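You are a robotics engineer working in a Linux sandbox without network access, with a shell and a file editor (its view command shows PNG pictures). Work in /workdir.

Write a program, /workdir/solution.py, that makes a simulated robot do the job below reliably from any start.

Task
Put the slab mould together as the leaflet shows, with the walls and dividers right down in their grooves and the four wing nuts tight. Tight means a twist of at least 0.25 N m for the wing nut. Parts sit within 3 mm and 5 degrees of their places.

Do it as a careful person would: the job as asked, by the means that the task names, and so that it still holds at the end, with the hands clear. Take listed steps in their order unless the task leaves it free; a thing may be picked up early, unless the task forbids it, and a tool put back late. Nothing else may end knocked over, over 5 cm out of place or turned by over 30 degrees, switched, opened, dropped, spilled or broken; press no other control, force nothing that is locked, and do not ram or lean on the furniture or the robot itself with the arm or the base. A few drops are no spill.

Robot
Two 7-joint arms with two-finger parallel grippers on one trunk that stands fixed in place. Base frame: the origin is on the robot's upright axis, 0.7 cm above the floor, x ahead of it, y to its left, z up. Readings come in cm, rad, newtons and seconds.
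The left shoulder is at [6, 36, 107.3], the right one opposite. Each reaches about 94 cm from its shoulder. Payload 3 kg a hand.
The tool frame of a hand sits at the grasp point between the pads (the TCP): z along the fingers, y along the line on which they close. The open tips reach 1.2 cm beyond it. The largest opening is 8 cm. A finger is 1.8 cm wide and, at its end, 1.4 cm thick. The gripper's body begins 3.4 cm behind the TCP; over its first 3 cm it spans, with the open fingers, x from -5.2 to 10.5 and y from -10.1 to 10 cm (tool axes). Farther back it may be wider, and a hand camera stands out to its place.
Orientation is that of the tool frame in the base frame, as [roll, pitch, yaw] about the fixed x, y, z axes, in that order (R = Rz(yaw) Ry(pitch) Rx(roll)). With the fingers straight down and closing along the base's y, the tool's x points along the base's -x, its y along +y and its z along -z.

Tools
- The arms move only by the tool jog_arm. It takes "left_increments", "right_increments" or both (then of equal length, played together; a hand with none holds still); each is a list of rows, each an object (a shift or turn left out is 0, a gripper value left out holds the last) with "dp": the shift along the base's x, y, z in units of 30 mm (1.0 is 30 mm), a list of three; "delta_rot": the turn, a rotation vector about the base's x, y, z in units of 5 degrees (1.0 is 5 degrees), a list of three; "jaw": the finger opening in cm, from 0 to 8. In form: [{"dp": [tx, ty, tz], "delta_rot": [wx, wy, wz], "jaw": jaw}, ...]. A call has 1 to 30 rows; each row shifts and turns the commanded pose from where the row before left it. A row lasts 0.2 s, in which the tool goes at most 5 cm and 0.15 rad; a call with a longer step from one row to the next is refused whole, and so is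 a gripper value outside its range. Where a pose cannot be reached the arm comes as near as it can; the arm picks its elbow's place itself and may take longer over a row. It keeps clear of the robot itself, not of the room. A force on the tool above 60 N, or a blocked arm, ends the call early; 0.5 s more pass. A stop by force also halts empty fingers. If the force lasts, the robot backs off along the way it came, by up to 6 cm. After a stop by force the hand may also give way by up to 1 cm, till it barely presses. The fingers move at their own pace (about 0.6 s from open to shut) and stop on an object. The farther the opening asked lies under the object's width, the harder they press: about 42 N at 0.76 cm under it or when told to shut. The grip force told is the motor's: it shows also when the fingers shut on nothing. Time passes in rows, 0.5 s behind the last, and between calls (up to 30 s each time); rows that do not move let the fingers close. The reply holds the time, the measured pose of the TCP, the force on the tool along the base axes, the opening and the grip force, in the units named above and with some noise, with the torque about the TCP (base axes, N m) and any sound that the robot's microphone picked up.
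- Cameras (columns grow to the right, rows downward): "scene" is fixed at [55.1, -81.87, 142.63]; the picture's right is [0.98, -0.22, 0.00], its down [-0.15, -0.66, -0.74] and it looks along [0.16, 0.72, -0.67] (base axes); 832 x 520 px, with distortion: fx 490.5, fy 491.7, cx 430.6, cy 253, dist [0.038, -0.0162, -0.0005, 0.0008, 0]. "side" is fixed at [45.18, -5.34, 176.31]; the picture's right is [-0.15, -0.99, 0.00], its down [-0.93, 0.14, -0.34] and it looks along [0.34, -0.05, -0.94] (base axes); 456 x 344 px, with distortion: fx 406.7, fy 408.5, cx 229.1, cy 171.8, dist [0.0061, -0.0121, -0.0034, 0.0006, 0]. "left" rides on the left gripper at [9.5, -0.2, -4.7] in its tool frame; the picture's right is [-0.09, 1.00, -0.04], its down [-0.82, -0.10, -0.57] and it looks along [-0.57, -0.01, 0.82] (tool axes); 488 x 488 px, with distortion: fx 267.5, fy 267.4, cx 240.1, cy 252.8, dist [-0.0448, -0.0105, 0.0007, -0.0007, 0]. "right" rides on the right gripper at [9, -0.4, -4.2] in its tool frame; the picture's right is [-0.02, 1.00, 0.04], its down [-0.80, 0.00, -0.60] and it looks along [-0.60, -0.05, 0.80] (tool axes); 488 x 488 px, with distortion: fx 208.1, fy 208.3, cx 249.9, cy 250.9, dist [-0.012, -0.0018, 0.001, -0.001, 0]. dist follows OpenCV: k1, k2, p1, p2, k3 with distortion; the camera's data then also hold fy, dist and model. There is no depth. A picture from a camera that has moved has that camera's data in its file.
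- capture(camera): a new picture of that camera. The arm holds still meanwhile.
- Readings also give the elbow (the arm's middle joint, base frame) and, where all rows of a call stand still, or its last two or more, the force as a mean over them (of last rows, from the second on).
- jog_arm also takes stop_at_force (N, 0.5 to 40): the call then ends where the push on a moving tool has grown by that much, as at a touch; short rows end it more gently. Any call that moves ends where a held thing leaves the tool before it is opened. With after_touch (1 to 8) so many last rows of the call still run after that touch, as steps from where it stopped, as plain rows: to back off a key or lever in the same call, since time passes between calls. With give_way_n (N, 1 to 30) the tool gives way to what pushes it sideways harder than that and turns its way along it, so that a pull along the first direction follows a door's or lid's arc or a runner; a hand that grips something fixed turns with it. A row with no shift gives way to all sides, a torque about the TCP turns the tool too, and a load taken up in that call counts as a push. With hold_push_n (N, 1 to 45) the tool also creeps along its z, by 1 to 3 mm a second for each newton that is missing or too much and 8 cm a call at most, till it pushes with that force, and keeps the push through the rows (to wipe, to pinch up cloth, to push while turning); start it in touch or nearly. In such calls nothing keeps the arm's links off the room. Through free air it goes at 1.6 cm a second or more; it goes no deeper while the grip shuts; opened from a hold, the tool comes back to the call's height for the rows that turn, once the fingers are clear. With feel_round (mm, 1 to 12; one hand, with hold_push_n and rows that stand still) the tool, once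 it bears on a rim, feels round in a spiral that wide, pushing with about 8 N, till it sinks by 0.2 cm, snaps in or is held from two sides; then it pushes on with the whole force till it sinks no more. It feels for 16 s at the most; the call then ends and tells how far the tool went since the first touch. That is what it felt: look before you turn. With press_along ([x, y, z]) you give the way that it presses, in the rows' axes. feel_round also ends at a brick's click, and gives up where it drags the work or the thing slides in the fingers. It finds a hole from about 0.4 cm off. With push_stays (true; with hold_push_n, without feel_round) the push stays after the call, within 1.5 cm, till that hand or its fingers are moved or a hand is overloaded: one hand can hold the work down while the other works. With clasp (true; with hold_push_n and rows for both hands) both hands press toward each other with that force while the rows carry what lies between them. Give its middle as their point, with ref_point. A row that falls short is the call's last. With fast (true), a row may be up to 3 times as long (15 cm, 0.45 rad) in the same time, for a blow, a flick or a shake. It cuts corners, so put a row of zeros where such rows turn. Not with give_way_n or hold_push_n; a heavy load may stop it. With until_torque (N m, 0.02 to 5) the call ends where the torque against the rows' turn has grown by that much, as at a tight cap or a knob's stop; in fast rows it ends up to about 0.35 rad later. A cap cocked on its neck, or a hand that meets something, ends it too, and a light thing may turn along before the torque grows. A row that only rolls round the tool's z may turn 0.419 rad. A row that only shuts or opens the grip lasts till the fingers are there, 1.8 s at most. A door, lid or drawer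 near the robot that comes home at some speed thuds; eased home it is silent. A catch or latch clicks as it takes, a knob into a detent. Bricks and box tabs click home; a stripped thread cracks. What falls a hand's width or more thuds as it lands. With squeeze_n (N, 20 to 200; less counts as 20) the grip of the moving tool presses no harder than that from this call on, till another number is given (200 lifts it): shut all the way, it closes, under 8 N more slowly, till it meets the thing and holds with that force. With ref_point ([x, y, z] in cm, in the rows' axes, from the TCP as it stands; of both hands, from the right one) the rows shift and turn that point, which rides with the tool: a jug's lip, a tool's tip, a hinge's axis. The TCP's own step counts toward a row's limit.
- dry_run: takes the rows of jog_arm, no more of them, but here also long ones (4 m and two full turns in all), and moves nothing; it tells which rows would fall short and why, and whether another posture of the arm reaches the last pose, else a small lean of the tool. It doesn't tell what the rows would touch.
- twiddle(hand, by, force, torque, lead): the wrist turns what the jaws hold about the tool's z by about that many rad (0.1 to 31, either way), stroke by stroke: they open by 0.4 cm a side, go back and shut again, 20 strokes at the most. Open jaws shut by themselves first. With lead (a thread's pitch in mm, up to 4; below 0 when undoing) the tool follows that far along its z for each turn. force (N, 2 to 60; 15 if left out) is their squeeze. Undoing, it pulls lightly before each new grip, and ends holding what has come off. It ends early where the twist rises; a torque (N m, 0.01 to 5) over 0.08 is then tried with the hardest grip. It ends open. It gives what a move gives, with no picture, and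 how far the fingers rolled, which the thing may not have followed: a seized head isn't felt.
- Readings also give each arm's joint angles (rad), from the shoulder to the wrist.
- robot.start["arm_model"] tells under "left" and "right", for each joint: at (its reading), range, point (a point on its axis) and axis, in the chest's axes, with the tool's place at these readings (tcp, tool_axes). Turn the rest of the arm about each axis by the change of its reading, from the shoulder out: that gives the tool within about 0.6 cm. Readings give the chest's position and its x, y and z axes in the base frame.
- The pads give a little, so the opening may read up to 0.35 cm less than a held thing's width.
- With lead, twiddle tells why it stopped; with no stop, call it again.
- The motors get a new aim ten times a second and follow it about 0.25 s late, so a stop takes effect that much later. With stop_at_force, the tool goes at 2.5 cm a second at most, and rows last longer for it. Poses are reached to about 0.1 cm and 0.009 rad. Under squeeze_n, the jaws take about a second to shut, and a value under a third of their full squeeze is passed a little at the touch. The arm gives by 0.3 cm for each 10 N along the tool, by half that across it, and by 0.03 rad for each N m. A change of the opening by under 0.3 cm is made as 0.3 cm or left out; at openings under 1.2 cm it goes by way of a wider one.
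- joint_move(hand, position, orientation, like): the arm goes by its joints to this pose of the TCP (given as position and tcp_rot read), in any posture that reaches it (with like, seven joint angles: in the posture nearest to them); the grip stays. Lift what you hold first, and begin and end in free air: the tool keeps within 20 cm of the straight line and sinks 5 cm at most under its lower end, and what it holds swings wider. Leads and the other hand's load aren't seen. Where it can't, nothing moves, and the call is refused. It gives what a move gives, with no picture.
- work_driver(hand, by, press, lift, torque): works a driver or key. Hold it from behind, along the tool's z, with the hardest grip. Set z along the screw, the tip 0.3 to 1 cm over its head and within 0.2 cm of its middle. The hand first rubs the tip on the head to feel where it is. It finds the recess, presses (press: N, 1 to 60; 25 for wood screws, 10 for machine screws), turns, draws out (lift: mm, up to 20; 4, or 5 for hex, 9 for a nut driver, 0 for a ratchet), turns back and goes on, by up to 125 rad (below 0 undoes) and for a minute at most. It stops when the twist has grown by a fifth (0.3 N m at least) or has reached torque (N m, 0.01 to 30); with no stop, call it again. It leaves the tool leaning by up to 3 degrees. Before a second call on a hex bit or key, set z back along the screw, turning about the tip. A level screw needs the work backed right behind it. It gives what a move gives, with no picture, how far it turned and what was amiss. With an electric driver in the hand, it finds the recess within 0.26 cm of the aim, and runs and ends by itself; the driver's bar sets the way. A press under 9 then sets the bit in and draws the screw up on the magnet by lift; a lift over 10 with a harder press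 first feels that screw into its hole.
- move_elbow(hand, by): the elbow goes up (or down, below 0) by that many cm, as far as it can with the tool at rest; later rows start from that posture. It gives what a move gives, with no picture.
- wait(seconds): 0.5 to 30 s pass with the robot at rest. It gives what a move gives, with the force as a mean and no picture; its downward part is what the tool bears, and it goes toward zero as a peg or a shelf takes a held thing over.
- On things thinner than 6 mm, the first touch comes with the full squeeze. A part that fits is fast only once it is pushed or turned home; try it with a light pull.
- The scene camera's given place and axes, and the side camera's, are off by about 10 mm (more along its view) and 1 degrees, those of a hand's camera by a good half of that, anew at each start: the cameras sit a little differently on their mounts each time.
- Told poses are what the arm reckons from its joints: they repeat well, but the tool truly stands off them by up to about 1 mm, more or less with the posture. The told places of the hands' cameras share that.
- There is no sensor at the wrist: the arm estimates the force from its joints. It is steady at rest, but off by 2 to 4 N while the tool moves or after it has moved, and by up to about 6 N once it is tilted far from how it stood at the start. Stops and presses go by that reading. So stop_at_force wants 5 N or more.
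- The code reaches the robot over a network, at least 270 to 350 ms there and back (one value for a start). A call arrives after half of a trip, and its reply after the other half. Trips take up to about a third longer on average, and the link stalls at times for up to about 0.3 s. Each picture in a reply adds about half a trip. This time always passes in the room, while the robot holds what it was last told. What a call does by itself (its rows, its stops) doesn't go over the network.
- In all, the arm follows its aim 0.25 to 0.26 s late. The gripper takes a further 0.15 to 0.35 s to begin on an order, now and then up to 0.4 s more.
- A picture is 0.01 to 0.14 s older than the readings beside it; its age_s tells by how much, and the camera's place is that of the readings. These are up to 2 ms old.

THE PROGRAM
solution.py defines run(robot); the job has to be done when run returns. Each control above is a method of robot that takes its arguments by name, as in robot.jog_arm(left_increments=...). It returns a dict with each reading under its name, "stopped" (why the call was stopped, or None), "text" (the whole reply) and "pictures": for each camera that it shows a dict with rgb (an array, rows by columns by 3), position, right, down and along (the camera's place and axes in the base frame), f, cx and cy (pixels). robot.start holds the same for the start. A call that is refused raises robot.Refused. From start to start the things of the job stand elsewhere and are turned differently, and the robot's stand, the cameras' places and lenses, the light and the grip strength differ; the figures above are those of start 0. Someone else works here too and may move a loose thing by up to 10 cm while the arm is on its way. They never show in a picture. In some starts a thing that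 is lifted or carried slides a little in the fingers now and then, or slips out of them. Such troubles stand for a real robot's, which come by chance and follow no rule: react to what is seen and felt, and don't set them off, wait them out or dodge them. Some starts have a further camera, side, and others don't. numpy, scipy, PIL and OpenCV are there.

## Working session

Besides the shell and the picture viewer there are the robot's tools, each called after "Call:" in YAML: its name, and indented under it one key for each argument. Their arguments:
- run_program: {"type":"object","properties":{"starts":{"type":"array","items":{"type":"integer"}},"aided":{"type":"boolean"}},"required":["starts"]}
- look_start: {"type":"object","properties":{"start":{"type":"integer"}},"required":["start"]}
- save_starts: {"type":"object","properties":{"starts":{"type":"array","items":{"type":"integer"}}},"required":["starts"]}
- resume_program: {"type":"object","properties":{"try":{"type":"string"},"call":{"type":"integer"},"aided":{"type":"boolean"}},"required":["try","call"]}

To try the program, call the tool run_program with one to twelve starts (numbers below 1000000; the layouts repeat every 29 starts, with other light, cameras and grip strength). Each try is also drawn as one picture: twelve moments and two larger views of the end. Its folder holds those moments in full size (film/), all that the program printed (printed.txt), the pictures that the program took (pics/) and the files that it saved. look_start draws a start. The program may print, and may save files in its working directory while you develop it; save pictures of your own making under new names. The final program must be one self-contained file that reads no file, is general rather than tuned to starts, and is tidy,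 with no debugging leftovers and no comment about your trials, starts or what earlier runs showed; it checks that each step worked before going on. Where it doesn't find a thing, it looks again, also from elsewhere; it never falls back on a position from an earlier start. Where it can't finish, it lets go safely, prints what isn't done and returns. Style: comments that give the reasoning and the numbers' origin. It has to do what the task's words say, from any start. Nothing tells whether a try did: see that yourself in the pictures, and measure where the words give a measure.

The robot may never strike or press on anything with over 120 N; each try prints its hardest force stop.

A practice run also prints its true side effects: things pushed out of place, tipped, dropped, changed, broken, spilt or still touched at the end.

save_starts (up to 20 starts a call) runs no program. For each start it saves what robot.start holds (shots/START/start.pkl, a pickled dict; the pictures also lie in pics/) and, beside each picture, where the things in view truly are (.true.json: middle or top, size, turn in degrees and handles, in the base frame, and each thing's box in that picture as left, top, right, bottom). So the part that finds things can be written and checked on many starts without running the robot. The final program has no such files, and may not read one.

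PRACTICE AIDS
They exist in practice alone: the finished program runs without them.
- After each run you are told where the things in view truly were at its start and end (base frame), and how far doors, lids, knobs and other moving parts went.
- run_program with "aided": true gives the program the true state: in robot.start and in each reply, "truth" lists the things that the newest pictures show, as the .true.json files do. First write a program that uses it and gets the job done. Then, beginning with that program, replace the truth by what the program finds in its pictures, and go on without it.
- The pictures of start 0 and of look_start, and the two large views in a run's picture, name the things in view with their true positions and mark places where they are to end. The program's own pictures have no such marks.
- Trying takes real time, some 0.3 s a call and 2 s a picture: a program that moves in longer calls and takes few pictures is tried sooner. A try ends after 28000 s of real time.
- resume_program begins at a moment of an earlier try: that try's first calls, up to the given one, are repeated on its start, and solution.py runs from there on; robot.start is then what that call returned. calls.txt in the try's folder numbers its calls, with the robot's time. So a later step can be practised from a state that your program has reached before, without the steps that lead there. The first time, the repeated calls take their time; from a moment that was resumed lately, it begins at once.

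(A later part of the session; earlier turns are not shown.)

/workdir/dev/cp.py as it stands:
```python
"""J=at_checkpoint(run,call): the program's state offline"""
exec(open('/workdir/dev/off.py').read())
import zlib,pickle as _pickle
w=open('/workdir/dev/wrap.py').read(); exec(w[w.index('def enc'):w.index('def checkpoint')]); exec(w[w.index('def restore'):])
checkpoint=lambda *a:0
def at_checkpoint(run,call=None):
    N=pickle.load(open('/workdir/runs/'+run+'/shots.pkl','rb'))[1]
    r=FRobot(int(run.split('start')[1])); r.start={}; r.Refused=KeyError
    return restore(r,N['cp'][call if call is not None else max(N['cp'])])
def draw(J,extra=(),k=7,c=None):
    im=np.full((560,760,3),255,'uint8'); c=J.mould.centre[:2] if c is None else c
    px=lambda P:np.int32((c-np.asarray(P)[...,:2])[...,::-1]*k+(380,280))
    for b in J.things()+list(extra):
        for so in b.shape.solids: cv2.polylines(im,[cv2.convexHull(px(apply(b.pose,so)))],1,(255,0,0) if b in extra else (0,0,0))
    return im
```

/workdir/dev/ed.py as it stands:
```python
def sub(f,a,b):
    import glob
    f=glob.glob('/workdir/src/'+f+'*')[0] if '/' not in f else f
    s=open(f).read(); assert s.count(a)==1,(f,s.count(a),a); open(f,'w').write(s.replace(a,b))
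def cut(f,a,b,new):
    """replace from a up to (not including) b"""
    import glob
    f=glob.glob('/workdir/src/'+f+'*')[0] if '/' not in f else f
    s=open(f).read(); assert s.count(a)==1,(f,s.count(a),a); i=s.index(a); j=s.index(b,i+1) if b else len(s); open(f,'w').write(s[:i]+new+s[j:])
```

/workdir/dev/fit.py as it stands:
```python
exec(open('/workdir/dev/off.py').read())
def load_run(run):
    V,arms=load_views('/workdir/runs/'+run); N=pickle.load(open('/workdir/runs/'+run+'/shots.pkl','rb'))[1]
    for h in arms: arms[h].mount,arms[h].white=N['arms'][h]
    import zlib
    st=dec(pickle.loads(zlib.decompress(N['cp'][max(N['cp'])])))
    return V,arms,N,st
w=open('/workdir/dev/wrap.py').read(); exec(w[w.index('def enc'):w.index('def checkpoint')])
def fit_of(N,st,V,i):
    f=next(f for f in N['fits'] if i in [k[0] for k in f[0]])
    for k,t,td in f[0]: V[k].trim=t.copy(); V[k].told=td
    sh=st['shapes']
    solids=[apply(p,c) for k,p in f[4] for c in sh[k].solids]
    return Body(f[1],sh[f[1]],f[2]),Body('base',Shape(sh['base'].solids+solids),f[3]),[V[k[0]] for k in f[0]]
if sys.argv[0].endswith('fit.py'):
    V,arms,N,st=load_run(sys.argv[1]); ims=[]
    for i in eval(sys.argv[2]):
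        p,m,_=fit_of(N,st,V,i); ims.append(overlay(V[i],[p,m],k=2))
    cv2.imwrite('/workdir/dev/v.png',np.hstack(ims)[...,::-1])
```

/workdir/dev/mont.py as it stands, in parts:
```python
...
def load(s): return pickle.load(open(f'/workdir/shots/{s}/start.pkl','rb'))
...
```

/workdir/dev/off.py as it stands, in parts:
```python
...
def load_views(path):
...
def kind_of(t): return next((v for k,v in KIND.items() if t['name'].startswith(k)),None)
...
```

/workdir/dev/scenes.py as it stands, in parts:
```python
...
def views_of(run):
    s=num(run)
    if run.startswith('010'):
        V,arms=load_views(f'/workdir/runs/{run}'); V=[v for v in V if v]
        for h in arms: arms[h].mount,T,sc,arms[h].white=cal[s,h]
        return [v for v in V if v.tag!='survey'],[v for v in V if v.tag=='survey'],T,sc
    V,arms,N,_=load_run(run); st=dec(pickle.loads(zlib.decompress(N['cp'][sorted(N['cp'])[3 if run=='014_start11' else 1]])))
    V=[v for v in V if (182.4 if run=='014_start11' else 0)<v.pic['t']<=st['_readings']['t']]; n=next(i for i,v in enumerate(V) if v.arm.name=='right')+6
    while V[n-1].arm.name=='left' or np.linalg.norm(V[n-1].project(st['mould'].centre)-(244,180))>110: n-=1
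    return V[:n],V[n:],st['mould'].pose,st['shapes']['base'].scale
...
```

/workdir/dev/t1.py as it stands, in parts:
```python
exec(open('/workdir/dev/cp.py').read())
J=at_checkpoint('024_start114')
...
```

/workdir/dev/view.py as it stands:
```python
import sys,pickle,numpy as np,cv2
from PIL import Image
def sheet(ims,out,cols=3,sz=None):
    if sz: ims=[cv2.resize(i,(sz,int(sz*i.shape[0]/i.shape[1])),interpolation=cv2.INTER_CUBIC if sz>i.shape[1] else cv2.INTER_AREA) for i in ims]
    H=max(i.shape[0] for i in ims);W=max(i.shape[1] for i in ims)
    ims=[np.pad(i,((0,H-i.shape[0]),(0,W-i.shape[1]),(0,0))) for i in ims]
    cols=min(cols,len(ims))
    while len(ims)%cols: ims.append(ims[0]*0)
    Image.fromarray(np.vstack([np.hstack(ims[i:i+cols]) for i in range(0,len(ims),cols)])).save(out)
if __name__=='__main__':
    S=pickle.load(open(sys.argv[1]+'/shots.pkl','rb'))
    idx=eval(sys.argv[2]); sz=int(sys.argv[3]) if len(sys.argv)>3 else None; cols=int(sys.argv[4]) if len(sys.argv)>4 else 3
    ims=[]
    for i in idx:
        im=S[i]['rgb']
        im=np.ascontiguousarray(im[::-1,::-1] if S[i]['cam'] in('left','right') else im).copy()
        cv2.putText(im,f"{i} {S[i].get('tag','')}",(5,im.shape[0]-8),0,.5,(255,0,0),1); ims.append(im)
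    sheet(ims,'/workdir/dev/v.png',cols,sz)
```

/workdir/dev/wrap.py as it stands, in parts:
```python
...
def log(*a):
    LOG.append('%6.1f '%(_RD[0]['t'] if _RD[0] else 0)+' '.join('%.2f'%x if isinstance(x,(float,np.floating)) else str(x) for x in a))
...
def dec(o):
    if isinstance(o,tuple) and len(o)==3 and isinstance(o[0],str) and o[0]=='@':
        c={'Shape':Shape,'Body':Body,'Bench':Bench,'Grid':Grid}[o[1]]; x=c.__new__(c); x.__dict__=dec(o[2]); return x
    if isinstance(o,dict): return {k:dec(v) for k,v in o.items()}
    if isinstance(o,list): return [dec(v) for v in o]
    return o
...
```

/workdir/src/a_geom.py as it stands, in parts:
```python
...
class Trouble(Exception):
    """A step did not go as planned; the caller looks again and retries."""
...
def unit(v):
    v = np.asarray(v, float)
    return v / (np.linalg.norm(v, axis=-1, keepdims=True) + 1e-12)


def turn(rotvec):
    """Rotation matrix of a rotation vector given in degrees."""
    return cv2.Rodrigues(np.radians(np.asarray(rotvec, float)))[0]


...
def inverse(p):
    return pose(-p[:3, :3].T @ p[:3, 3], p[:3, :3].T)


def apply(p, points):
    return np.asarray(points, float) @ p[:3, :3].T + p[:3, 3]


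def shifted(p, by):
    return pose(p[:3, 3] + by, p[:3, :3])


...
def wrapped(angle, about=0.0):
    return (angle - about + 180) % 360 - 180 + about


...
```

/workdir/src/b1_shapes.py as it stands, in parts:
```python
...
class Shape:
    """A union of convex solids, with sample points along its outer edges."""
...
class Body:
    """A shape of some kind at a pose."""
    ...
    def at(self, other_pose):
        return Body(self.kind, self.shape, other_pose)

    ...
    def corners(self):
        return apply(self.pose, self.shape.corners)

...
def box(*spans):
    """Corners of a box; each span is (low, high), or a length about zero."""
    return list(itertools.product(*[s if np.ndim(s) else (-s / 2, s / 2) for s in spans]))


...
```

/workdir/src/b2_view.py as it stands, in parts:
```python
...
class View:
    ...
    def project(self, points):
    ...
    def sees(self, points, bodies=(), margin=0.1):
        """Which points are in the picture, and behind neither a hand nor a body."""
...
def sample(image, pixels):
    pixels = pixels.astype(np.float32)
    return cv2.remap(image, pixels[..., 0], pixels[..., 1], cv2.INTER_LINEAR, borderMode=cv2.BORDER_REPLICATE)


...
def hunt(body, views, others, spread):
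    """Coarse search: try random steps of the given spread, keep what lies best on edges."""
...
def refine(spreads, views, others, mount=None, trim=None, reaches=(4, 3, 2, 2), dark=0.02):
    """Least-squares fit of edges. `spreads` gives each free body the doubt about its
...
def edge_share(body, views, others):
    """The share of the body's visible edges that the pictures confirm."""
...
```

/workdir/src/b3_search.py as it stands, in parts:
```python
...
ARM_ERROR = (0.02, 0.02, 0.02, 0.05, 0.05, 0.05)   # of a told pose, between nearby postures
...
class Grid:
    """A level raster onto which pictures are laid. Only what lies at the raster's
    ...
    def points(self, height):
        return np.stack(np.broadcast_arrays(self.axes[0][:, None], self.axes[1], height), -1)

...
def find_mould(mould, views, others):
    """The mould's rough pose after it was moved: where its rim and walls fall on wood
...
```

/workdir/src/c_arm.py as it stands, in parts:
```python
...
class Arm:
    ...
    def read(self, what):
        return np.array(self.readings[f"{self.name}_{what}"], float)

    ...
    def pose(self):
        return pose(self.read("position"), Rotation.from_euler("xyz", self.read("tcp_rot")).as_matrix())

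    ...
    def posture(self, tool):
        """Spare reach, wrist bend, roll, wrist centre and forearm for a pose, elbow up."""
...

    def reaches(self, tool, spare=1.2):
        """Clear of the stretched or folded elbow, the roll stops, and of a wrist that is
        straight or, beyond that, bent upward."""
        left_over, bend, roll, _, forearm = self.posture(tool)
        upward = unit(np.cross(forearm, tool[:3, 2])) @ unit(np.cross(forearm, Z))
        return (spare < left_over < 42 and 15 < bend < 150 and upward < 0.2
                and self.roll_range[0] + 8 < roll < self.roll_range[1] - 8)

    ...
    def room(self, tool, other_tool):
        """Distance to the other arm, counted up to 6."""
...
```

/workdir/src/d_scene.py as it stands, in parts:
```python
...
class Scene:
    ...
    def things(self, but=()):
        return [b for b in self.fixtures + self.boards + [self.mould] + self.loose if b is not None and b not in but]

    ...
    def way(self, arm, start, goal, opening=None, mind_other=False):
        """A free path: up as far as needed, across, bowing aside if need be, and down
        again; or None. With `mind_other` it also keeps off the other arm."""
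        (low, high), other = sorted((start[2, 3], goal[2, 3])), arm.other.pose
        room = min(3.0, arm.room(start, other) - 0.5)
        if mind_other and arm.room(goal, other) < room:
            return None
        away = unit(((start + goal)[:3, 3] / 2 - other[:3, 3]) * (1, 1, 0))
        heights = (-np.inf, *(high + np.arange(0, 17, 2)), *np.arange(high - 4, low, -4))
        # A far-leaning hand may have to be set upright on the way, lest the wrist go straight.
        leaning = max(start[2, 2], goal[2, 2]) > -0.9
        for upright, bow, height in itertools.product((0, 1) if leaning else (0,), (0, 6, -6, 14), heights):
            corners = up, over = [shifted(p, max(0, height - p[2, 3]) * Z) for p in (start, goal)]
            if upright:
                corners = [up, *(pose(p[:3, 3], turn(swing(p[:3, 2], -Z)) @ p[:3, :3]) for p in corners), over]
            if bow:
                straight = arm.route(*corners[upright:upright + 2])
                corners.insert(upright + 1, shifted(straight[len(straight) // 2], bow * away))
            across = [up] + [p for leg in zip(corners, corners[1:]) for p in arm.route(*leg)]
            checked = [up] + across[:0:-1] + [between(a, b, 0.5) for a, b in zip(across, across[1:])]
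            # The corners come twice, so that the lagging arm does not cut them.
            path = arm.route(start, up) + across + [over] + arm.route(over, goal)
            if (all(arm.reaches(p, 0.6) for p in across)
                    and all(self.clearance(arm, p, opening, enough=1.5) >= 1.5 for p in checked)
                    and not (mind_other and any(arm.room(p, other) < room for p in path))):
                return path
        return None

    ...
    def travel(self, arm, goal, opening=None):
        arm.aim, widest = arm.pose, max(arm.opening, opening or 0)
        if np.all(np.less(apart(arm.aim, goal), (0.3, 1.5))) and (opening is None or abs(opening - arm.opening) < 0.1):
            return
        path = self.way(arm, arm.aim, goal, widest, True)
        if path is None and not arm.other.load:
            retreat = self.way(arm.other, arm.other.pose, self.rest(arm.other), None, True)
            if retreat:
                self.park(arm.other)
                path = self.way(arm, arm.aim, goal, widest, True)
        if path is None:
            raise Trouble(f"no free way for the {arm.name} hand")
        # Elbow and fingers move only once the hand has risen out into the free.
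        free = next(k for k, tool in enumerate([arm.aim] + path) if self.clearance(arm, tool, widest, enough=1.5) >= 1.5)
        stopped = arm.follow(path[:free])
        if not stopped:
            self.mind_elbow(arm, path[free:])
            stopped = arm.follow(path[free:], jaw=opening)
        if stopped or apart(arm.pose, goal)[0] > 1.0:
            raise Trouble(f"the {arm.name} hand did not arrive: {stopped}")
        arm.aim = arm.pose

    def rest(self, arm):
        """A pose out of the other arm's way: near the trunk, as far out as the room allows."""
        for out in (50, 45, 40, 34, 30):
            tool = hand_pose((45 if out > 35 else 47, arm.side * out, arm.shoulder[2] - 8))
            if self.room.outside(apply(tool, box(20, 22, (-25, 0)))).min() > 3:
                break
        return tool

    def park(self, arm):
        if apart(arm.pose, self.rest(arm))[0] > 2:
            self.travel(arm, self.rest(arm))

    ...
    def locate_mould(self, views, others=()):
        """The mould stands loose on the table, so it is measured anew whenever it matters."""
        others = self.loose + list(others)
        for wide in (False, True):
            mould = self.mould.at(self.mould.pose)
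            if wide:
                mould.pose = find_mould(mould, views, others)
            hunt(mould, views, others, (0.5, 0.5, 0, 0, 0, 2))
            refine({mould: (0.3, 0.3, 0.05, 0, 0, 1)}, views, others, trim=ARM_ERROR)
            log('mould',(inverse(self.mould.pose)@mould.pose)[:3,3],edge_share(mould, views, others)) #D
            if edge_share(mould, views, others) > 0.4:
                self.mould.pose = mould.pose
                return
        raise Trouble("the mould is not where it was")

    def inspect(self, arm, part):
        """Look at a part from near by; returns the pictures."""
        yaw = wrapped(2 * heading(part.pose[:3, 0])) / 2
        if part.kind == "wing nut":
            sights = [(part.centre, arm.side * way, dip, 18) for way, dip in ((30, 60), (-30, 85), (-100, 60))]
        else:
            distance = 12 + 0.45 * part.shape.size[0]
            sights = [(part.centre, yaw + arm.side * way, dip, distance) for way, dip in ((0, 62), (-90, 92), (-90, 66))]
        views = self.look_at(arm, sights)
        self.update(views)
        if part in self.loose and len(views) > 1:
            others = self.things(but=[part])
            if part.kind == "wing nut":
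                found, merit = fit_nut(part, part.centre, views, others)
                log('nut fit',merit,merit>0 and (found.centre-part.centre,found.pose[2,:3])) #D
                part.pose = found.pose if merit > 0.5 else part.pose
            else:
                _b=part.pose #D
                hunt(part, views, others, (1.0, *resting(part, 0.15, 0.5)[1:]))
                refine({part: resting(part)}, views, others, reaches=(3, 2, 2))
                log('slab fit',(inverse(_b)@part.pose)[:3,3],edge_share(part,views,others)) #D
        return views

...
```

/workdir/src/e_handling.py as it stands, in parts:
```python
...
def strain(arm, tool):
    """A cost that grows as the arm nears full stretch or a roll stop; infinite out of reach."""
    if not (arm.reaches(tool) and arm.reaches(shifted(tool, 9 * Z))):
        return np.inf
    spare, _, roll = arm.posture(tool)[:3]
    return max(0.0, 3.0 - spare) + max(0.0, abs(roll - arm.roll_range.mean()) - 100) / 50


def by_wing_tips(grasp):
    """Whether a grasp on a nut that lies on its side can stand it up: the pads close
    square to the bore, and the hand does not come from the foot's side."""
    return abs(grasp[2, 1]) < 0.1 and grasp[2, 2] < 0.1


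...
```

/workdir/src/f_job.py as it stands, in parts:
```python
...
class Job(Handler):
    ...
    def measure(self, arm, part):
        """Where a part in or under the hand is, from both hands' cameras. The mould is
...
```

View /workdir/dev/v.png

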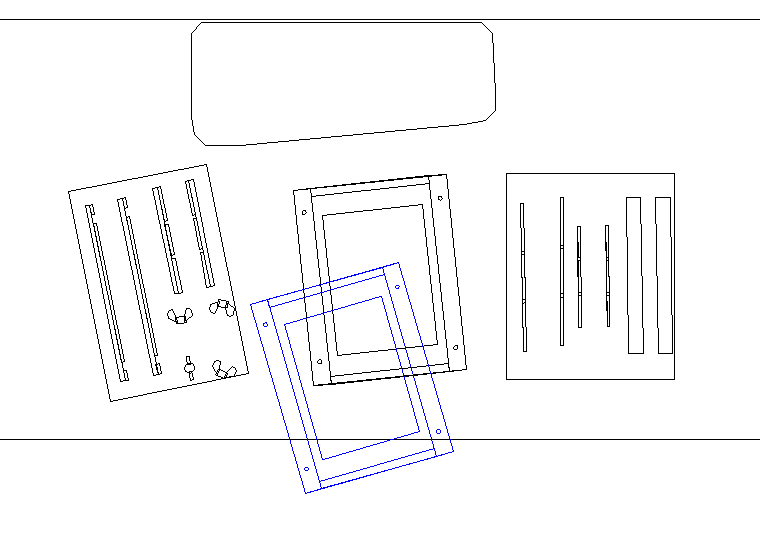

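```bash
cd /workdir && cp -r src /tmp/src_024 && cat > /tmp/e.py <<'EOF'
exec(open('dev/ed.py').read())
# reach margins
cut('e_','    if not (arm.reaches(tool) and arm.reaches(shifted(tool, 9 * Z))):','def by_wing_tips','''    if not (arm.reaches(tool, 0.7) and arm.reaches(shifted(tool, 9 * Z), 0.4)):
        return np.inf
    spare, bend, roll = arm.posture(tool)[:3]
    return (max(0.0, 3.0 - spare) + 15 * max(0.0, 1.3 - spare) + 0.5 * max(0.0, 28 - bend)
            + max(0.0, abs(roll - arm.roll_range.mean()) - 100) / 50)


''')
sub('e_','"""A cost that grows as the arm nears full stretch or a roll stop; infinite out of reach."""','"""A cost that grows toward full stretch, a straight wrist or a roll stop; infinite out of reach."""')
sub('d_','arm.reaches(p, 0.6) for p in across','arm.reaches(p, 0.4) for p in across')
sub('c_','def reaches(self, tool, spare=1.2):','def reaches(self, tool, spare):')
# making room
cut('d_','        if path is None and not arm.other.load:','        if path is None:\n            raise Trouble(f"no free way','''        if path is None and not arm.other.load:
            self.make_room(arm, goal)
            path = self.way(arm, arm.aim, goal, widest, True)
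''')
sub('d_','''    def park(self, arm):''','''    def make_room(self, arm, goal):
        """Take the other arm to its rest or, where that is too near the goal, back and up from there."""
        other = arm.other
        for shift in ((0, 0, 0), (-6, 0, 5), (-11, 0, 11)):
            tool = shifted(self.rest(other), shift)
            if arm.room(goal, tool) > 4 and self.way(other, other.pose, tool, None, True):
                self.travel(other, tool)
                return

    def park(self, arm):''')
cut('d_','        others = self.loose + list(others)\n        for wide in','    def inspect','''        others, fits = self.loose + list(others), []
        last = shifted(self.mould.pose, (self.bench.height - self.mould.corners[:, 2].min()) * Z)
        # Its parallel edges can be taken for one another, so a larger shift has to prove itself.
        for shift, handicap, wide in ((0.08, 0.0, False), (0.5, 0.05, False), (0.5, 0.1, True)):
            if not wide or max(share for share, _ in fits) < 0.5:
                mould = self.mould.at(find_mould(self.mould.at(last), views, others) if wide else last)
                hunt(mould, views, others, (shift, shift, 0, 0, 0, 4 * shift))
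                refine({mould: (0.3, 0.3, 0.05, 0, 0, 1)}, views, others, reaches=(4, 3, 2))
                fits.append((edge_share(mould, views, others) - handicap, mould))
        mould = max(fits, key=lambda f: f[0])[1]
        refine({mould: (0.3, 0.3, 0.05, 0, 0, 1)}, views, others, trim=ARM_ERROR, reaches=(3, 2))
        log('mould',(inverse(self.mould.pose)@mould.pose)[:3,3],[round(float(f[0]),2) for f in fits],edge_share(mould, views, others)) #D
        if edge_share(mould, views, others) < 0.4:
            raise Trouble("the mould is not where it was")
        self.mould.pose = mould.pose

''')
EOF
python3 /tmp/e.py; grep -n "mould \|in hand\|SEATED\|TROUBLE\|hover\|entered" runs/024_start112/log.txt | cut -c1-190 | sed 's/  */ /g' | head -60
```

```text
21: 167.9 mould [-0.04 0.09 -0.1 ] 0.90
23: 211.9 mould [ 0.1 -0.11 0.16] 0.89
26: 232.0 mould [-0.1 0.17 -0.14] 0.89
30: 289.6 mould [ 0.06 -0.09 0.03] 0.82
41: 366.3 TROUBLE the left hand did not arrive: stopped in row 4 (left hand): the held thing left the tool; the commanded pose is now the measured one
58: 482.9 mould [-0.11 0.18 -0.11] 0.67
59: 482.9 in hand [-0.01 -0.07 0.21] [-0. -0.3 0.02] shares [0.87, 0.81] arms [-0.15 0.2 0.19] views [43, 44]
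60: 482.9 hover error [-0.1 -0.05 8.09] [ 0.38 -0.18 0.03]
61: 488.6 mould [ 0.05 -0.97 0. ] 0.42
62: 488.6 in hand [ 0.12 -0.05 0.06] [-0. 0.72 0.01] shares [0.68, 0.64] arms [0.03 0.22 0.13] views [45, 46]
63: 488.6 hover error [ 0.03 1.2 -0.14] [-0.09 0.42 -0.29]
64: 491.5 mould [0.14 0.32 0.04] 0.45
65: 491.5 in hand [ 0.06 -0.03 -0.19] [ 0. -0.38 -0.01] shares [0.76, 0.67] arms [-0.26 -0.09 0.13] views [47, 48]
66: 491.5 hover error [-0.37 -0.41 -0.32] [-0.09 0.04 -0.19]
67: 494.3 mould [-0.21 -0.09 -0.04] 0.39
68: 494.3 mould [-0.2 2.11 -0.03] 0.44
69: 494.3 in hand [ 0.01 -0.01 0.02] [0. 0.33 0.08] shares [0.73, 0.66] arms [-0.21 0.01 0.02] views [49, 50]
70: 494.3 hover error [ 0.09 -2.09 -0.01] [-0.03 -0.09 0.07]
71: 508.5 mould [-0.19 -0.91 -0.02] 0.46
72: 508.5 in hand [-0.19 -0.05 -0. ] [-0. -0.25 0. ] shares [0.53, 0.49] arms [ 0.15 0.29 -0.12] views [51, 52]
73: 508.5 entered [0.29 0.38] off [-0. 3.29] [0.32 0.18 0.05] [-0.5 1.1 3. ]
74: 519.8 mould [ 0.08 -0.99 0.02] 0.43
75: 519.8 in hand [ 0.2 -0.07 0.03] [ 0. -0.35 -0.05] shares [0.75, 0.7] arms [-0.19 0.11 0.11] views [53, 54]
76: 519.8 entered [1.01 0.58] off [-0.16 0.96] [-0.2 -0.92 0.21] [0.8 2.5 1.7]
78: 528.0 mould [ 0.11 -0.23 -0.03] 0.39
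79: 528.0 mould [ 0.11 1.92 -0.02] 0.44
80: 528.0 in hand [-0.31 -0.05 -0.47] [0. 0.98 0.01] shares [0.32, 0.3] arms [-0.1 -0.1 0. ] views [55, 56]
81: 528.0 SEATED long wall [-0.49 -2.09 -0.46] [-0. 0.98 0.1 ]
82: 528.0 TROUBLE the long wall is not in its place
91: 569.9 TROUBLE the fingers met something above the long wall
102: 625.9 TROUBLE the left hand did not arrive: stopped in row 3 (left hand): the held thing left the tool; the commanded pose is now the measured one
111: 646.6 TROUBLE the long wall has moved
113: 728.9 mould [-0.36 -1.44 -0.31] 0.65
127: 776.4 mould [-0.15 -0.04 -0.14] 0.63
128: 776.4 in hand [0.06 0.05 0.09] [0. 0.15 0. ] shares [0.89, 0.83] arms [-0.02 0.08 0.17] views [89, 90]
129: 776.4 hover error [-0.11 -0.17 8.07] [ 0.09 -0.36 -0.53]
130: 782.1 mould [ 0.14 0.29 -0.06] 0.57
131: 782.1 in hand [-0.15 0.05 -0.01] [ 0. -0.79 -0.06] shares [0.65, 0.59] arms [0.04 0.3 0.16] views [91, 92]
132: 782.1 hover error [ 0.03 0.09 -0.18] [-0.2 -0.47 0.9 ]
133: 784.6 mould [0.3 0.89 0.01] 0.53
134: 784.6 in hand [-0. 0.05 -0.02] [ 0. 0.03 -0.06] shares [0.6, 0.54] arms [0.08 0.35 0.19] views [93, 94]
135: 784.6 hover error [ 0.18 0.54 -0.24] [ 0.21 0.2 -0.9 ]
136: 787.3 mould [ 0.03 0.47 -0.07] 0.52
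137: 787.3 in hand [-0.25 0.04 -0.03] [-0. 0.08 -0.04] shares [0.71, 0.65] arms [-0.31 0.18 0.19] views [95, 96]
138: 787.3 hover error [ 0.2 0.3 -0.15] [ 0.21 -0.01 0.49]
139: 797.8 mould [-0.32 0.15 -0.05] 0.48
140: 797.8 in hand [ 0.21 0.05 -0.06] [ 0. 0.89 -0. ] shares [0.71, 0.65] arms [-0.02 0.1 -0.1 ] views [97, 98]
141: 797.8 entered [0.29 0.46] off [-0.11 -0.25] [-0.67 0.36 0.84] [-1.7 4.9 0.9]
142: 807.4 mould [-0.07 0. -0.02] 0.54
143: 807.4 in hand [-0.13 0.06 0.01] [ 0. -0.38 -0.06] shares [0.77, 0.69] arms [-0.13 0.27 0.04] views [99, 100]
144: 807.4 entered [0.65 0.4 ] off [-0.14 -0.26] [ 0.02 -0.53 -0.64] [-0.7 0.7 1.1]
147: 814.9 mould [-0.13 0.37 -0.06] 0.46
148: 814.9 in hand [ 0.12 -0.11 0.2 ] [ 0. -0.78 -0.17] shares [0.79, 0.75] arms [0.04 0.53 0.05] views [101, 102]
149: 814.9 SEATED long wall [-0.03 -0.27 0.2 ] [-0. -0.78 -0.44]
153: 842.6 TROUBLE the long wall is not in its place
164: 895.0 mould [-0.24 -0.5 -0.1 ] 0.44
165: 895.0 in hand [-0.37 0.05 -0.07] [ 0. -0.01 0.04] shares [0.79, 0.88] arms [ 0.27 -0.19 -0.42] views [107, 108]
166: 895.0 hover error [0.19 0.39 8.4 ] [0.21 0.18 0.14]
168: 899.7 mould [ 0.16 0.18 -0.03] 0.54
169: 899.7 in hand [0.27 0.05 0.23] [-0. 0.12 -0.02] shares [0.8, 0.75] arms [ 0.01 0.18 -0.13] views [109, 110]
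```

```bash
cd /workdir && cat > dev/replay.py <<'EOF'
"""replay.py RUN [v]: runs measure() again on the recorded pictures"""
exec(open('/workdir/dev/cp.py').read())
import types
run=sys.argv[1]; V,arms=load_views('/workdir/runs/'+run); N=pickle.load(open('/workdir/runs/'+run+'/shots.pkl','rb'))[1]
for h in arms: arms[h].mount,arms[h].white=N['arms'][h]
cps={c:dec(pickle.loads(zlib.decompress(b)))['_readings']['t'] for c,b in N['cp'].items()}
last=None; prior=None; _l=log; L=[]; D=[]
def log(*a): L.append(a)
for vs,kind,fitp,mp,placed,partp in N['fits']:
    near,far=V[vs[0][0]],V[vs[1][0]]; near.index,far.index=vs[0][0],vs[1][0]
    c=max(c for c,t in cps.items() if t<near.pic['t'])
    if c!=last:
        J=at_checkpoint(run,c); last=c
        same=[b for b in J.loose if b.kind==kind]
        if prior is not None: J.mould.pose=prior
    a=types.SimpleNamespace(look=lambda:near,other=types.SimpleNamespace(look=lambda:far)); L.clear()
    try: f=J.measure(a,Body(kind,J.shapes[kind],partp))
    except Trouble as e: print(near.index,'TROUBLE',e); continue
    step=(inverse(prior)@J.mould.pose)[:3,3] if prior is not None else np.zeros(3); prior=J.mould.pose
    new,old=(inverse(J.mould.pose)@f.pose)[:3,3],(inverse(mp)@fitp)[:3,3]; D.append(new-old)
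    if len(sys.argv)>2 or abs(new-old).max()>.12: print(near.index,near.pic['t'],kind[:7],'step',step.round(2),L[0][2],round(L[0][3],2),'rel',new.round(2),'d',(new-old).round(2),'near %.2f'%edge_share(J.mould,[near],J.loose+[f]))
print(run,len(D),np.median(np.abs(D),0))
EOF
OMP_NUM_THREADS=1 python3 dev/replay.py 024_start112 v | sed 's/  */ /g'
```

```text
43 482.9 long wa step [0. 0. 0.] [0.61, 0.62] 0.7 rel [-0.12 -8.38 11.53] d [-0.01 0.01 0. ] near 0.87
45 488.6 long wa step [-0.1 0.12 0.06] [0.42, 0.42, 0.48] 0.6 rel [ 0.1 -8.44 3.52] d [ 0.07 -1.3 0.23] near 0.76
47 491.5 long wa step [-0.04 0.02 -0.05] [0.61, 0.56] 0.67 rel [-0. -9.62 3.72] d [ 0.37 -0.87 0.6 ] near 0.72
49 494.3 long wa step [0.07 0.09 0.02] [0.61, 0.56] 0.66 rel [ 0.48 -9.25 3.93] d [0.39 1.18 0.51] near 0.76
51 508.5 long wa step [ 0.04 -0.11 -0. ] [0.56, 0.5] 0.64 rel [ 0.23 -5.03 2.64] d [0.23 0.03 0.14] near 0.85
53 519.8 long wa step [-0.08 -0.02 0.02] [0.62, 0.57] 0.69 rel [ 0.18 -8.38 2.37] d [ 0.34 -1. 0.33] near 0.62
55 528.0 long wa step [ 0.27 -0.56 -0.07] [0.57, 0.54] 0.64 rel [ 0.07 -8.72 2.15] d [0.57 1.71 0.38] near 0.84
89 776.4 long wa step [0.07 0.07 0.01] [0.61, 0.57] 0.63 rel [ 0.07 8.53 11.52] d [-0.04 0.02 0.02] near 0.50
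91 782.1 long wa step [-0.04 -0.04 0.06] [0.58, 0.52] 0.59 rel [-0.18 8.24 3.27] d [-0.15 -0.01 0.01] near 0.43
93 784.6 long wa step [-0.07 -0.02 0.01] [0.57, 0.51] 0.59 rel [-0.01 8.34 3.4 ] d [0.17 0.54 0.21] near 0.53
95 787.3 long wa step [0.04 0.05 0.02] [0.58, 0.52] 0.58 rel [0.08 8.84 3.62] d [0.28 0.79 0.34] near 0.42
97 797.8 long wa step [0.01 0.02 0.02] [0.64, 0.57] 0.66 rel [0.39 9.45 2.67] d [0.28 0.86 0.22] near 0.62
99 807.4 long wa step [ 0.08 -0.02 -0.01] [0.63, 0.58] 0.64 rel [0.42 9.22 2.55] d [0.28 0.62 0.25] near 0.48
101 814.9 long wa step [-0.03 0.05 -0.04] [0.57, 0.52] 0.55 rel [0.18 9.04 2.65] d [0.15 0.42 0.23] near 0.63
107 895.0 long wa step [ 0.01 0.12 -0.43] [0.48, 0.44, 0.38] 0.48 rel [ 0.22 -7.98 11.9 ] d [ 0.03 -0.02 0.07] near 0.74
109 899.7 long wa step [-0.01 -0.06 0.01] [0.46, 0.42, 0.36] 0.46 rel [-0.02 -8.23 7.77] d [-0.02 0.01 -0.27] near 0.85
111 902.6 long wa step [-0.22 -0.01 0.04] [0.44, 0.39, 0.33] 0.44 rel [ 0.04 -8.17 7.76] d [-0.04 -0. -0.33] near 0.77
113 905.6 long wa step [ 0.22 0. -0.04] [0.42, 0.37, 0.24] 0.42 rel [-0.03 -8.21 7.81] d [-0.03 0.05 -0.26] near 0.86
024_start112 18 [0.16 0.481 0.237]
```

```bash
cd /workdir && sed -i 's/max(share for share, _ in fits) < 0.5:/max(share for share, _ in fits) < 0.55:/' src/d_scene.py && (for s in 87 91 94 96 98; do OMP_NUM_THREADS=1 python3 dev/replay.py 024_start$s; done > /tmp/a.txt & for s in 99 100 106 107 114; do OMP_NUM_THREADS=1 python3 dev/replay.py 024_start$s; done > /tmp/b.txt; wait); cat /tmp/a.txt /tmp/b.txt | sed 's/  */ /g'
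```

```text
024_start87 41 [0.003 0.001 0.003]
145 927.6 blue di step [0.06 0. 0.02] [0.78, 0.73] 0.78 rel [ 3.46 -0.15 2.31] d [-0. -0.18 0. ] near 0.70
024_start91 40 [0.002 0.002 0.002]
024_start94 40 [0.003 0.003 0.002]
36 269.9 long wa step [-0.05 -0.14 -0.05] [0.77, 0.73] 0.79 rel [0.01 7.98 3.1 ] d [ 0. 0.01 -0.13] near 0.93
50 348.4 long wa step [-0.03 0.01 -0.02] [0.69, 0.64] 0.7 rel [ 0.09 -7.97 2.11] d [ 0.12 -0.1 0.04] near 0.93
121 818.4 blue di step [-0.14 0.01 0.1 ] [0.68, 0.63] 0.69 rel [-3.37 -0.04 2.35] d [ 0. 0.15 -0. ] near 0.57
024_start96 41 [0.002 0.002 0.002]
024_start98 40 [0.002 0.002 0.003]
34 270.6 long wa step [ 0.03 -0. 0.01] [0.66, 0.62] 0.66 rel [-0.04 -7.69 3.3 ] d [-0.04 -0. 0.14] near 0.89
024_start99 41 [0.004 0.003 0.003]
024_start100 40 [0.002 0.003 0.003]
024_start106 40 [0.002 0.003 0.002]
024_start107 40 [0.002 0.001 0.003]
52 460.4 long wa step [ 0.05 -0.17 -0.39] [0.6, 0.52] 0.62 rel [ 0. -7.67 11.36] d [ 0.27 -0.21 0.38] near 0.74
54 466.0 long wa step [-0.06 0.04 0.18] [0.59, 0.52] 0.62 rel [ 0.21 -8.12 3.66] d [0.15 0.21 0.45] near 0.41
56 468.7 long wa step [ 0.01 -0.04 -0.02] [0.58, 0.52] 0.6 rel [ 0.18 -7.56 3.7 ] d [0.16 0.22 0.38] near 0.64
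142 931.3 clamp b step [-0.15 0.08 0. ] [0.61, 0.57] 0.62 rel [-10.82 -0.22 7.09] d [-0.01 -0.2 -0.03] near 0.55
156 1001.3 clamp b step [-0.03 0.03 -0.02] [0.73, 0.68] 0.73 rel [10.65 0.31 8.25] d [-0. 0.34 -0.02] near 0.69
024_start114 51 [0.005 0.006 0.005]
```

```bash
cd /workdir && cat > dev/t1.py <<'EOF'
exec(open('/workdir/dev/off.py').read())
np.set_printoptions(precision=2)
print([t for t in things(3) if 'board' in t['name']][:1],[t for t in things(3) if 'long m' in t['name']][:1])
for s in list(range(0,29,3))+[58,1000]:
    T=things(s); base=next(t for t in T if t['name'].startswith('slab')); sc=max(base['size'])/29.6
    for nm,ks in (('wall board',('long wall','short wall')),('divider board',('white divider','blue divider'))):
        b=next((t for t in T if t['name']==nm),None)
        if not b: continue
        P=pose(b['centre'],turn(b['turn']*Z))
        print(s,nm[:4],'%.3f'%sc,np.array(b['size'])/sc,b['turn'],sorted([(apply(inverse(P),t['centre'])[:2]/sc).round(1).tolist() for t in T if kind_of(t) in ks],key=lambda p:p[1]))
EOF
python3 dev/t1.py; cat dev/nutpicks.py dev/nutview.py; python3 dev/nutpicks.py '024*' | cut -c1-200
```

```text
[{'name': 'wall board', 'centre': [77.4, 26.5, 74.6], 'size': [20.6, 31.4, 2.2], 'yaw': -76.0, 'tilt': 0, 'foot_top_z': [73.5, 75.7], 'box': [200, 141, 338, 299]}] [{'name': 'long mould wall', 'centre': [75.5, 34.1, 77.0], 'size': [26.4, 1.2, 5.5], 'yaw': -166.0, 'tilt': 0, 'foot_top_z': [74.3, 79.8], 'box': [311, 163, 338, 301]}]
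import sys,pickle,glob,re,numpy as np
np.set_printoptions(suppress=True,precision=1,linewidth=200)
for r in sorted(glob.glob('/workdir/runs/'+sys.argv[1])):
    C=pickle.load(open(r+'/shots.pkl','rb'))[1]['calls']
    L=[re.sub(' +',' ',l).strip() for l in open(r+'/log.txt')]
    for i,l in enumerate(L):
        if ' pick ' in l and 'wing nut' in l and 'aside' in L[i-1]:
            t=float(l.split()[0]); z=float(re.search(r'([\d.]+) ?\] y',l)[1])
            rest=L[i+1:next((j for j in range(i+1,len(L)) if 'CHECKPOINT' in L[j]),len(L))]
            c=next((c for c in C if c[1]>t and c[4].get('stop_at_force')),None)
            g=next((x for x in rest if ' grip ' in x),''); tr=next((x.split('TROUBLE ')[1][4:22] for x in rest if 'TROUBLE' in x),'')
            fit=[x for x in L[:i] if 'nut fit' in x][-1]; up=re.findall(r'-?[\d.]+',fit)[-3:]
            if len(sys.argv)>2 or tr: print(r.split('start')[-1],t,l.split('nut ')[1].replace('tilt','t').replace('open ','o').replace('cost ','c'),'up',*up,'|',' '.join(g.split()[3:9]),tr,'%.2f'%(c[6][2,3]-z) if 'met' in tr else '')
# nutview.py run:t ... -> last 3 pictures before t, cropped round the nearest nut, with boards' outlines
import sys; A=sys.argv[1:]; sys.argv=['x']
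exec(open('/workdir/dev/fit.py').read()); import zlib
ims=[]
for a in A:
    r,t=a.split(':'); t=float(t); V,arms,N,_=load_run(r)
    call=min(c[0] for c in N['calls'] if c[1]>t); st=dec(pickle.loads(zlib.decompress(N['cp'][max(k for k in N['cp'] if k<call)])))
    vs=[v for v in V if v.pic['t']<=t][-4:]; tcp=vs[-1].pic['tcp']
    nut=min((b for b in st['loose'] if b.kind=='wing nut'),key=lambda b:np.linalg.norm(b.centre-tcp))
    for v in vs:
        bs=[b.at(shifted(b.pose,.4*Z)) for b in st['boards']]
        im=overlay(v,[nut]+bs,[],k=3,crop=(nut.centre,65)); ims.append(im)
    print(a,nut.centre,st['bench'].height,[round(float(b.outside(nut.centre[None]-.6*Z)[0]),2) for b in st['boards']])
sheet(ims,'/workdir/dev/v.png',4)
100 1524.9 [59.9 28.7 75.8] y45 t26 off [0.01 0.97 0.3 ] o3.80 c12.27 up 0.01 1. 0. |  fingers met someth 0.49
100 1563.8 [59.9 28.8 75.8] y46 t15 off [-0.01 0.89 0.3 ] o3.64 c13.59 up -0.01 1. 0. |  fingers met someth 0.42
100 1606.2 [59.9 28.8 75.9] y46 t26 off [0.01 0.97 0.3 ] o3.80 c15.27 up 0.01 1. -0. |  fingers met someth 0.43
100 1650.5 [59.9 28.8 75.8] y45 t15 off [-0.01 0.89 0.3 ] o3.80 c12.58 up -0.01 1. 0. |  fingers met someth 0.42
100 1690.6 [59.9 28.8 75.9] y-134 t30 off [0. 0.98 0.3 ] o3.64 c17.25 up 0. 1. 0. |  fingers met someth 0.41
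100 1733.4 [59.9 28.8 75.9] y-134 t40 off [-0. 0.98 0.3 ] o3.64 c18.10 up -0. 1. 0. |  fingers met someth 0.39
100 1775.6 [59.5 28.3 76.3] y47 t10 off [0.01 1.44 0.9 ] o5.31 c18.36 up 0.01 1. 0. | grip 0.93 span 3.91 dz -0.19 left hand did not  
107 1469.5 [66. 30.2 76.8] y-10 t10 off [0.16 0.81 0.3 ] o4.90 c3.73 up 0.19 0.98 0. |  fingers met someth 0.81
107 1504.0 [66. 30.2 76.8] y-11 t10 off [0.18 0.81 0.3 ] o4.90 c6.73 up 0.22 0.98 0. |  fingers met someth 0.83
87 1553.3 [78. 19.1 75.7] y-67 t15 off [0.28 0.51 0.3 ] o4.69 c4.71 up 0.48 0.88 0. | grip 2.14 span 3.29 dz -0.08 wing nut slipped o 
91 1230.0 [65.6 22.8 77.2] y-15 t10 off [-0.01 1.44 0.9 ] o5.34 c18.51 up -0.01 1. 0. | grip 0.85 span 3.94 dz -0.24 wing nut slipped o 
91 1475.8 [65.3 34.3 77.1] y-107 t10 off [-0.43 1.39 0.9 ] o5.35 c18.71 up -0.29 0.96 0. | grip 0.00 span 3.95 dz -0.34 fingers missed the 
96 1387.4 [71.7 20.5 76.4] y-100 t0 off [0.34 0.79 0.3 ] o4.00 c6.61 up -0.35 0.93 0. |  fingers met someth 0.52
96 1430.4 [71.6 21.1 76.5] y-93 t10 off [-0.27 0.7 0.3 ] o4.00 c3.81 up -0.36 0.93 0. |  fingers met someth 0.60
96 1471.2 [71.6 21.1 76.4] y-94 t0 off [-0.22 0.58 0.3 ] o4.00 c4.81 up -0.35 0.94 0. |  fingers met someth 0.58
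96 1512.7 [71.5 21.1 76.5] y-93 t10 off [-0.27 0.71 0.3 ] o4.00 c6.81 up -0.36 0.93 0. |  fingers met someth 0.59
96 1558.4 [71.5 21. 76.4] y-92 t0 off [-0.22 0.59 0.3 ] o4.00 c7.81 up -0.35 0.94 0. |  fingers met someth 0.58
96 1600.7 [71.5 21. 76.4] y-91 t0 off [-0.22 0.57 0.3 ] o4.00 c7.81 up -0.36 0.93 -0. |  fingers met someth 0.59
98 1679.3 [63. 26.1 77.3] y-108 t15 off [-0.2 0.89 0.3 ] o4.79 c4.81 up -0.22 0.98 0. | grip 3.22 span 3.39 dz -0.21 left hand did not  Traceback (most recent call last):
  File "/workdir/dev/t1.py", line 9, in <module>
    P=pose(b['centre'],turn(b['turn']*Z))
                            ~^^^^^^^^
KeyError: 'turn'
```

```bash
cd /workdir && cat > dev/t1.py <<'EOF'
exec(open('/workdir/dev/off.py').read())
np.set_printoptions(precision=1)
for nm,ks in (('wall board',('long wall','short wall')),('divider board',('white divider','blue divider'))):
  for s in list(range(0,29,3))+[58,1000]:
        T=things(s); base=next(t for t in T if t['name'].startswith('slab')); sc=max(base['size'])/29.6
        b=next((t for t in T if t['name']==nm),None)
        if not b: continue
        P=pose(b['centre'],turn(b['yaw']*Z))
        print(s,nm[:4],'%.3f'%sc,np.array(b['size'])/sc,b['yaw'],sorted([(apply(inverse(P),t['centre'])[:2]/sc).round(1).tolist() for t in T if kind_of(t) in ks]))
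EOF
python3 dev/t1.py; python3 dev/nutview.py 024_start100:1540 024_start107:1480 024_start96:1400
```

```text
3 wall 0.983 [21.  31.9  2.2] -76.0 [[-8.0, -0.0], [-2.9, -0.0], [2.5, 6.0], [7.5, 6.0]]
6 wall 0.963 [21.  32.   2.2] -78.0 [[-8.0, -0.0], [-3.0, -0.0], [2.5, 6.1], [7.4, 6.1]]
12 wall 0.926 [21.1 32.1  2.2] -87.0 [[-8.0, -0.0], [-2.9, -0.1], [2.5, 6.0], [5.4, 5.8]]
15 wall 1.014 [21.  32.   2.2] -81.0 [[-8.0, -0.0], [-3.0, -0.0], [2.4, 6.0], [7.4, 6.0]]
18 wall 0.966 [21.  32.   2.2] -92.0 [[-8.0, 0.1], [-2.9, 0.0], [2.6, 7.0], [7.6, 7.1]]
21 wall 0.943 [21.  31.9  2.2] -96.0 [[-7.9, 0.0], [-3.0, 0.0], [2.6, 6.0], [7.6, 6.0]]
27 wall 0.953 [21.  31.9  2.2] -79.0 [[-8.0, -0.0], [-3.0, -0.1], [2.4, 5.9], [7.5, 6.0]]
58 wall 0.980 [21.  32.   2.2] -92.0 [[-8.1, 0.0], [-3.1, -0.0], [2.5, 6.0], [7.6, 7.4]]
0 divi 0.980 [26.  32.   2.2] -96.0 [[-9.9, -0.1], [-7.1, -0.0], [-1.5, -0.1], [2.7, -0.0]]
9 divi 0.953 [25.9 31.9  2.2] -96.0 [[-10.7, -2.9], [-5.8, 0.0], [-1.6, -0.1], [0.7, -1.6]]
24 divi 1.014 [25.9 32.   2.2] -103.0 [[-10.2, 0.7], [-5.8, -0.0], [-1.5, 0.1], [2.6, 0.0]]
1000 divi 0.970 [26.  32.   2.2] -93.0 [[-10.0, -0.1], [-5.8, -0.1], [0.3, -1.4], [2.6, 0.0]]
024_start100:1540 [60.124 28.948 74.862] 74.101774831885 [44.49, 2.38]
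024_start107:1480 [66.302 30.149 75.928] 74.52251694960313 [0.43, 46.42]
024_start96:1400 [72.144 21.052 75.753] 75.11619212246275 [37.06, 1.28]
```

View /workdir/dev/v.png

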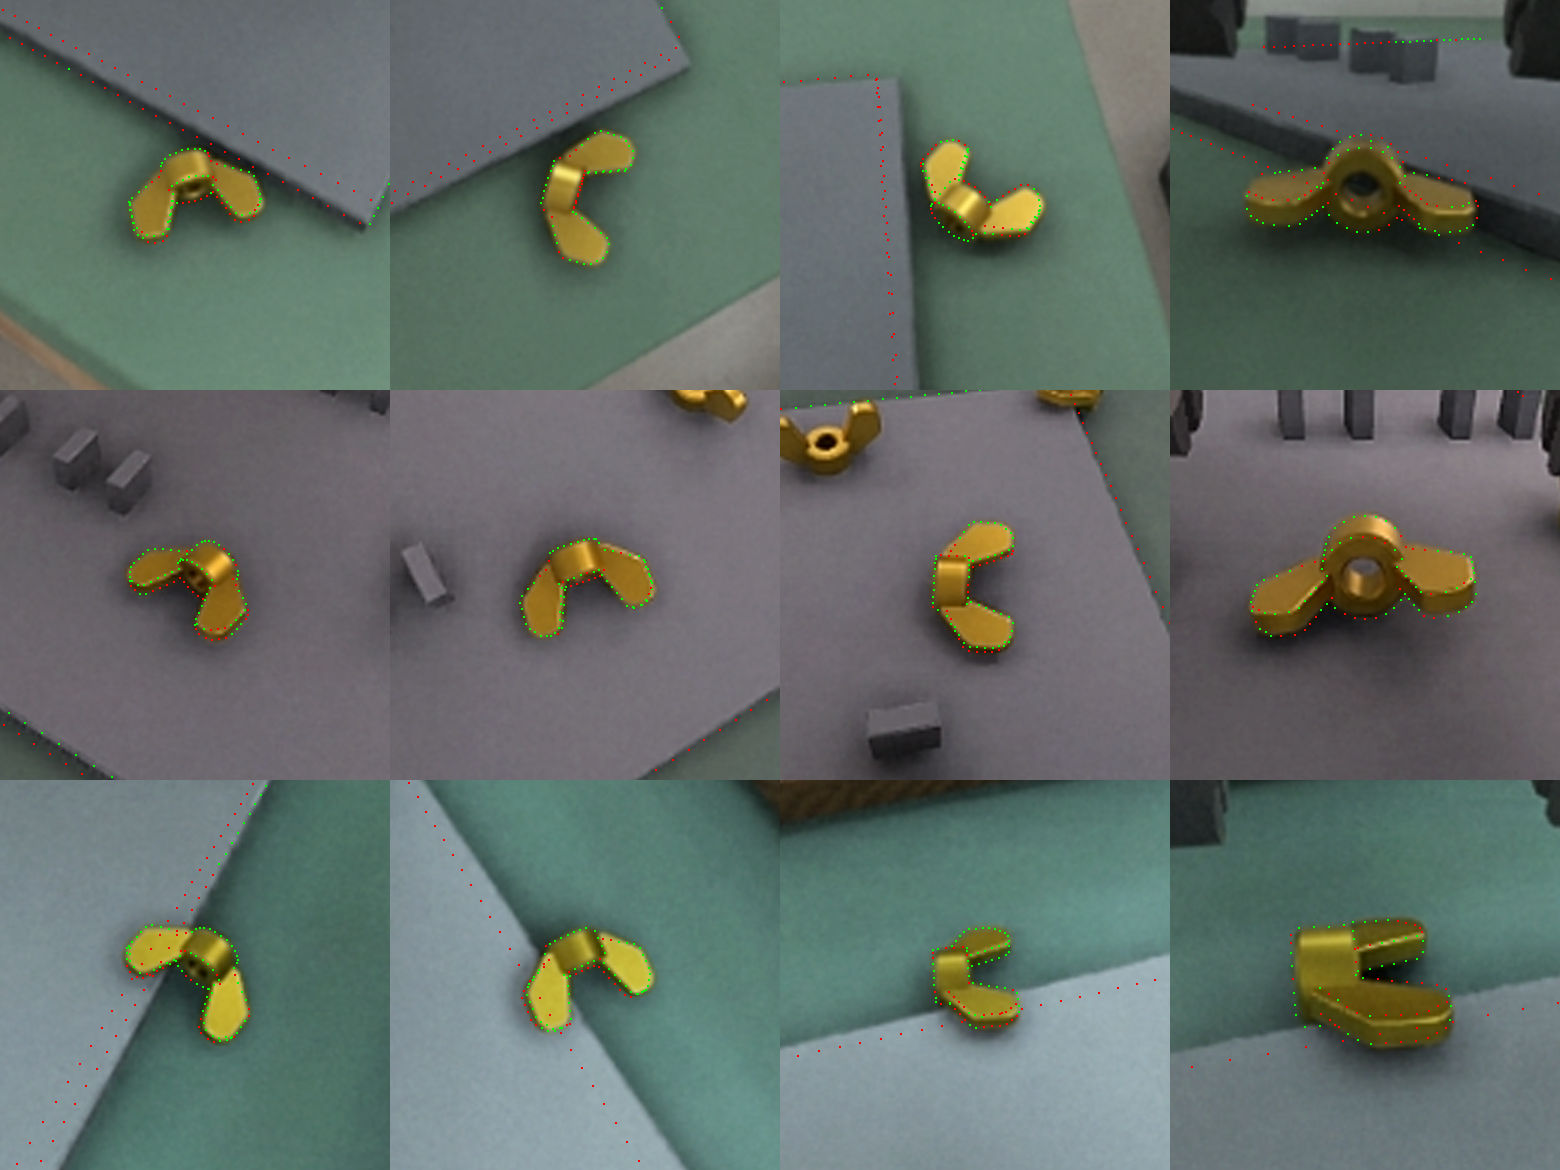

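```bash
cd /workdir && cat > dev/t1.py <<'EOF'
exec(open('/workdir/dev/cp.py').read())
run='024_start91'; V,arms=load_views('/workdir/runs/'+run); N=pickle.load(open('/workdir/runs/'+run+'/shots.pkl','rb'))[1]
for h in arms: arms[h].mount,arms[h].white=N['arms'][h]
J=at_checkpoint(run); vs=V[-16:]; sc=J.shapes['base'].scale; ims=[]
for b in J.boards:
    (cx,cy),(w,h),a=cv2.minAreaRect(np.float32(b.corners[:,:2]))
    if w>h: w,h,a=h,w,a+90
    a=wrapped(2*a,-180)/2
    W=21 if w/sc<23.5 else 26
    B=Body('board',Shape([box(W,32,(0,.8))],sc),pose((cx,cy,J.bench.height),turn(a*Z)))
    hunt(B,vs,[J.mould],(.5,.5,0,0,0,2)); refine({B:(.3,.3,.1,0,0,1,.02)},vs,[J.mould])
    print(w/sc,h/sc,a,B.centre-(cx,cy,J.bench.height),B.shape.scale/sc,edge_share(B,vs,[J.mould]))
    g=Grid((0,0),(14,17),.04); P=apply(B.pose,g.points(2.2)*sc); Ls=[]
    for v in vs:
        u=v.project(P); ok=v.sees(P[::10,::10].reshape(-1,3)).reshape(70,85)&(unit(v.pose[:3,3]-P[::10,::10])[...,2]>.6)
        Ls.append(np.where(ok.repeat(10,0).repeat(10,1),sample(v.light,u)[...,2]/v.arm.white[2],np.nan))
    im=np.nan_to_num(np.nanmedian(Ls,0)); im=cv2.cvtColor(np.uint8((im/np.median(im)*140).clip(0,255)),cv2.COLOR_GRAY2BGR)
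    for k in range(-16,17,2): im[::5,int((k+17)*25)]=(0,0,255); cv2.putText(im,str(k),(int((k+17)*25),12),0,.4,(0,0,255))
    for k in range(-12,13,2): im[int((k+14)*25),::5]=(0,0,255); cv2.putText(im,str(k),(0,int((k+14)*25)),0,.4,(0,0,255))
    ims.append(im)
cv2.imwrite('dev/v.png',np.hstack(ims))
EOF
OMP_NUM_THREADS=1 python3 dev/t1.py 2>&1 | tail
```

```text
25.20328649923843 31.504108124048038 -90.0 [ 0.07  -0.018 -0.094] 0.9940449141819646 0.9464697738809414
20.707515926246533 31.480597177064695 -100.6196517944336 [ 0.066  0.033 -0.115] 0.9962072640427635 0.8459372485921158
```

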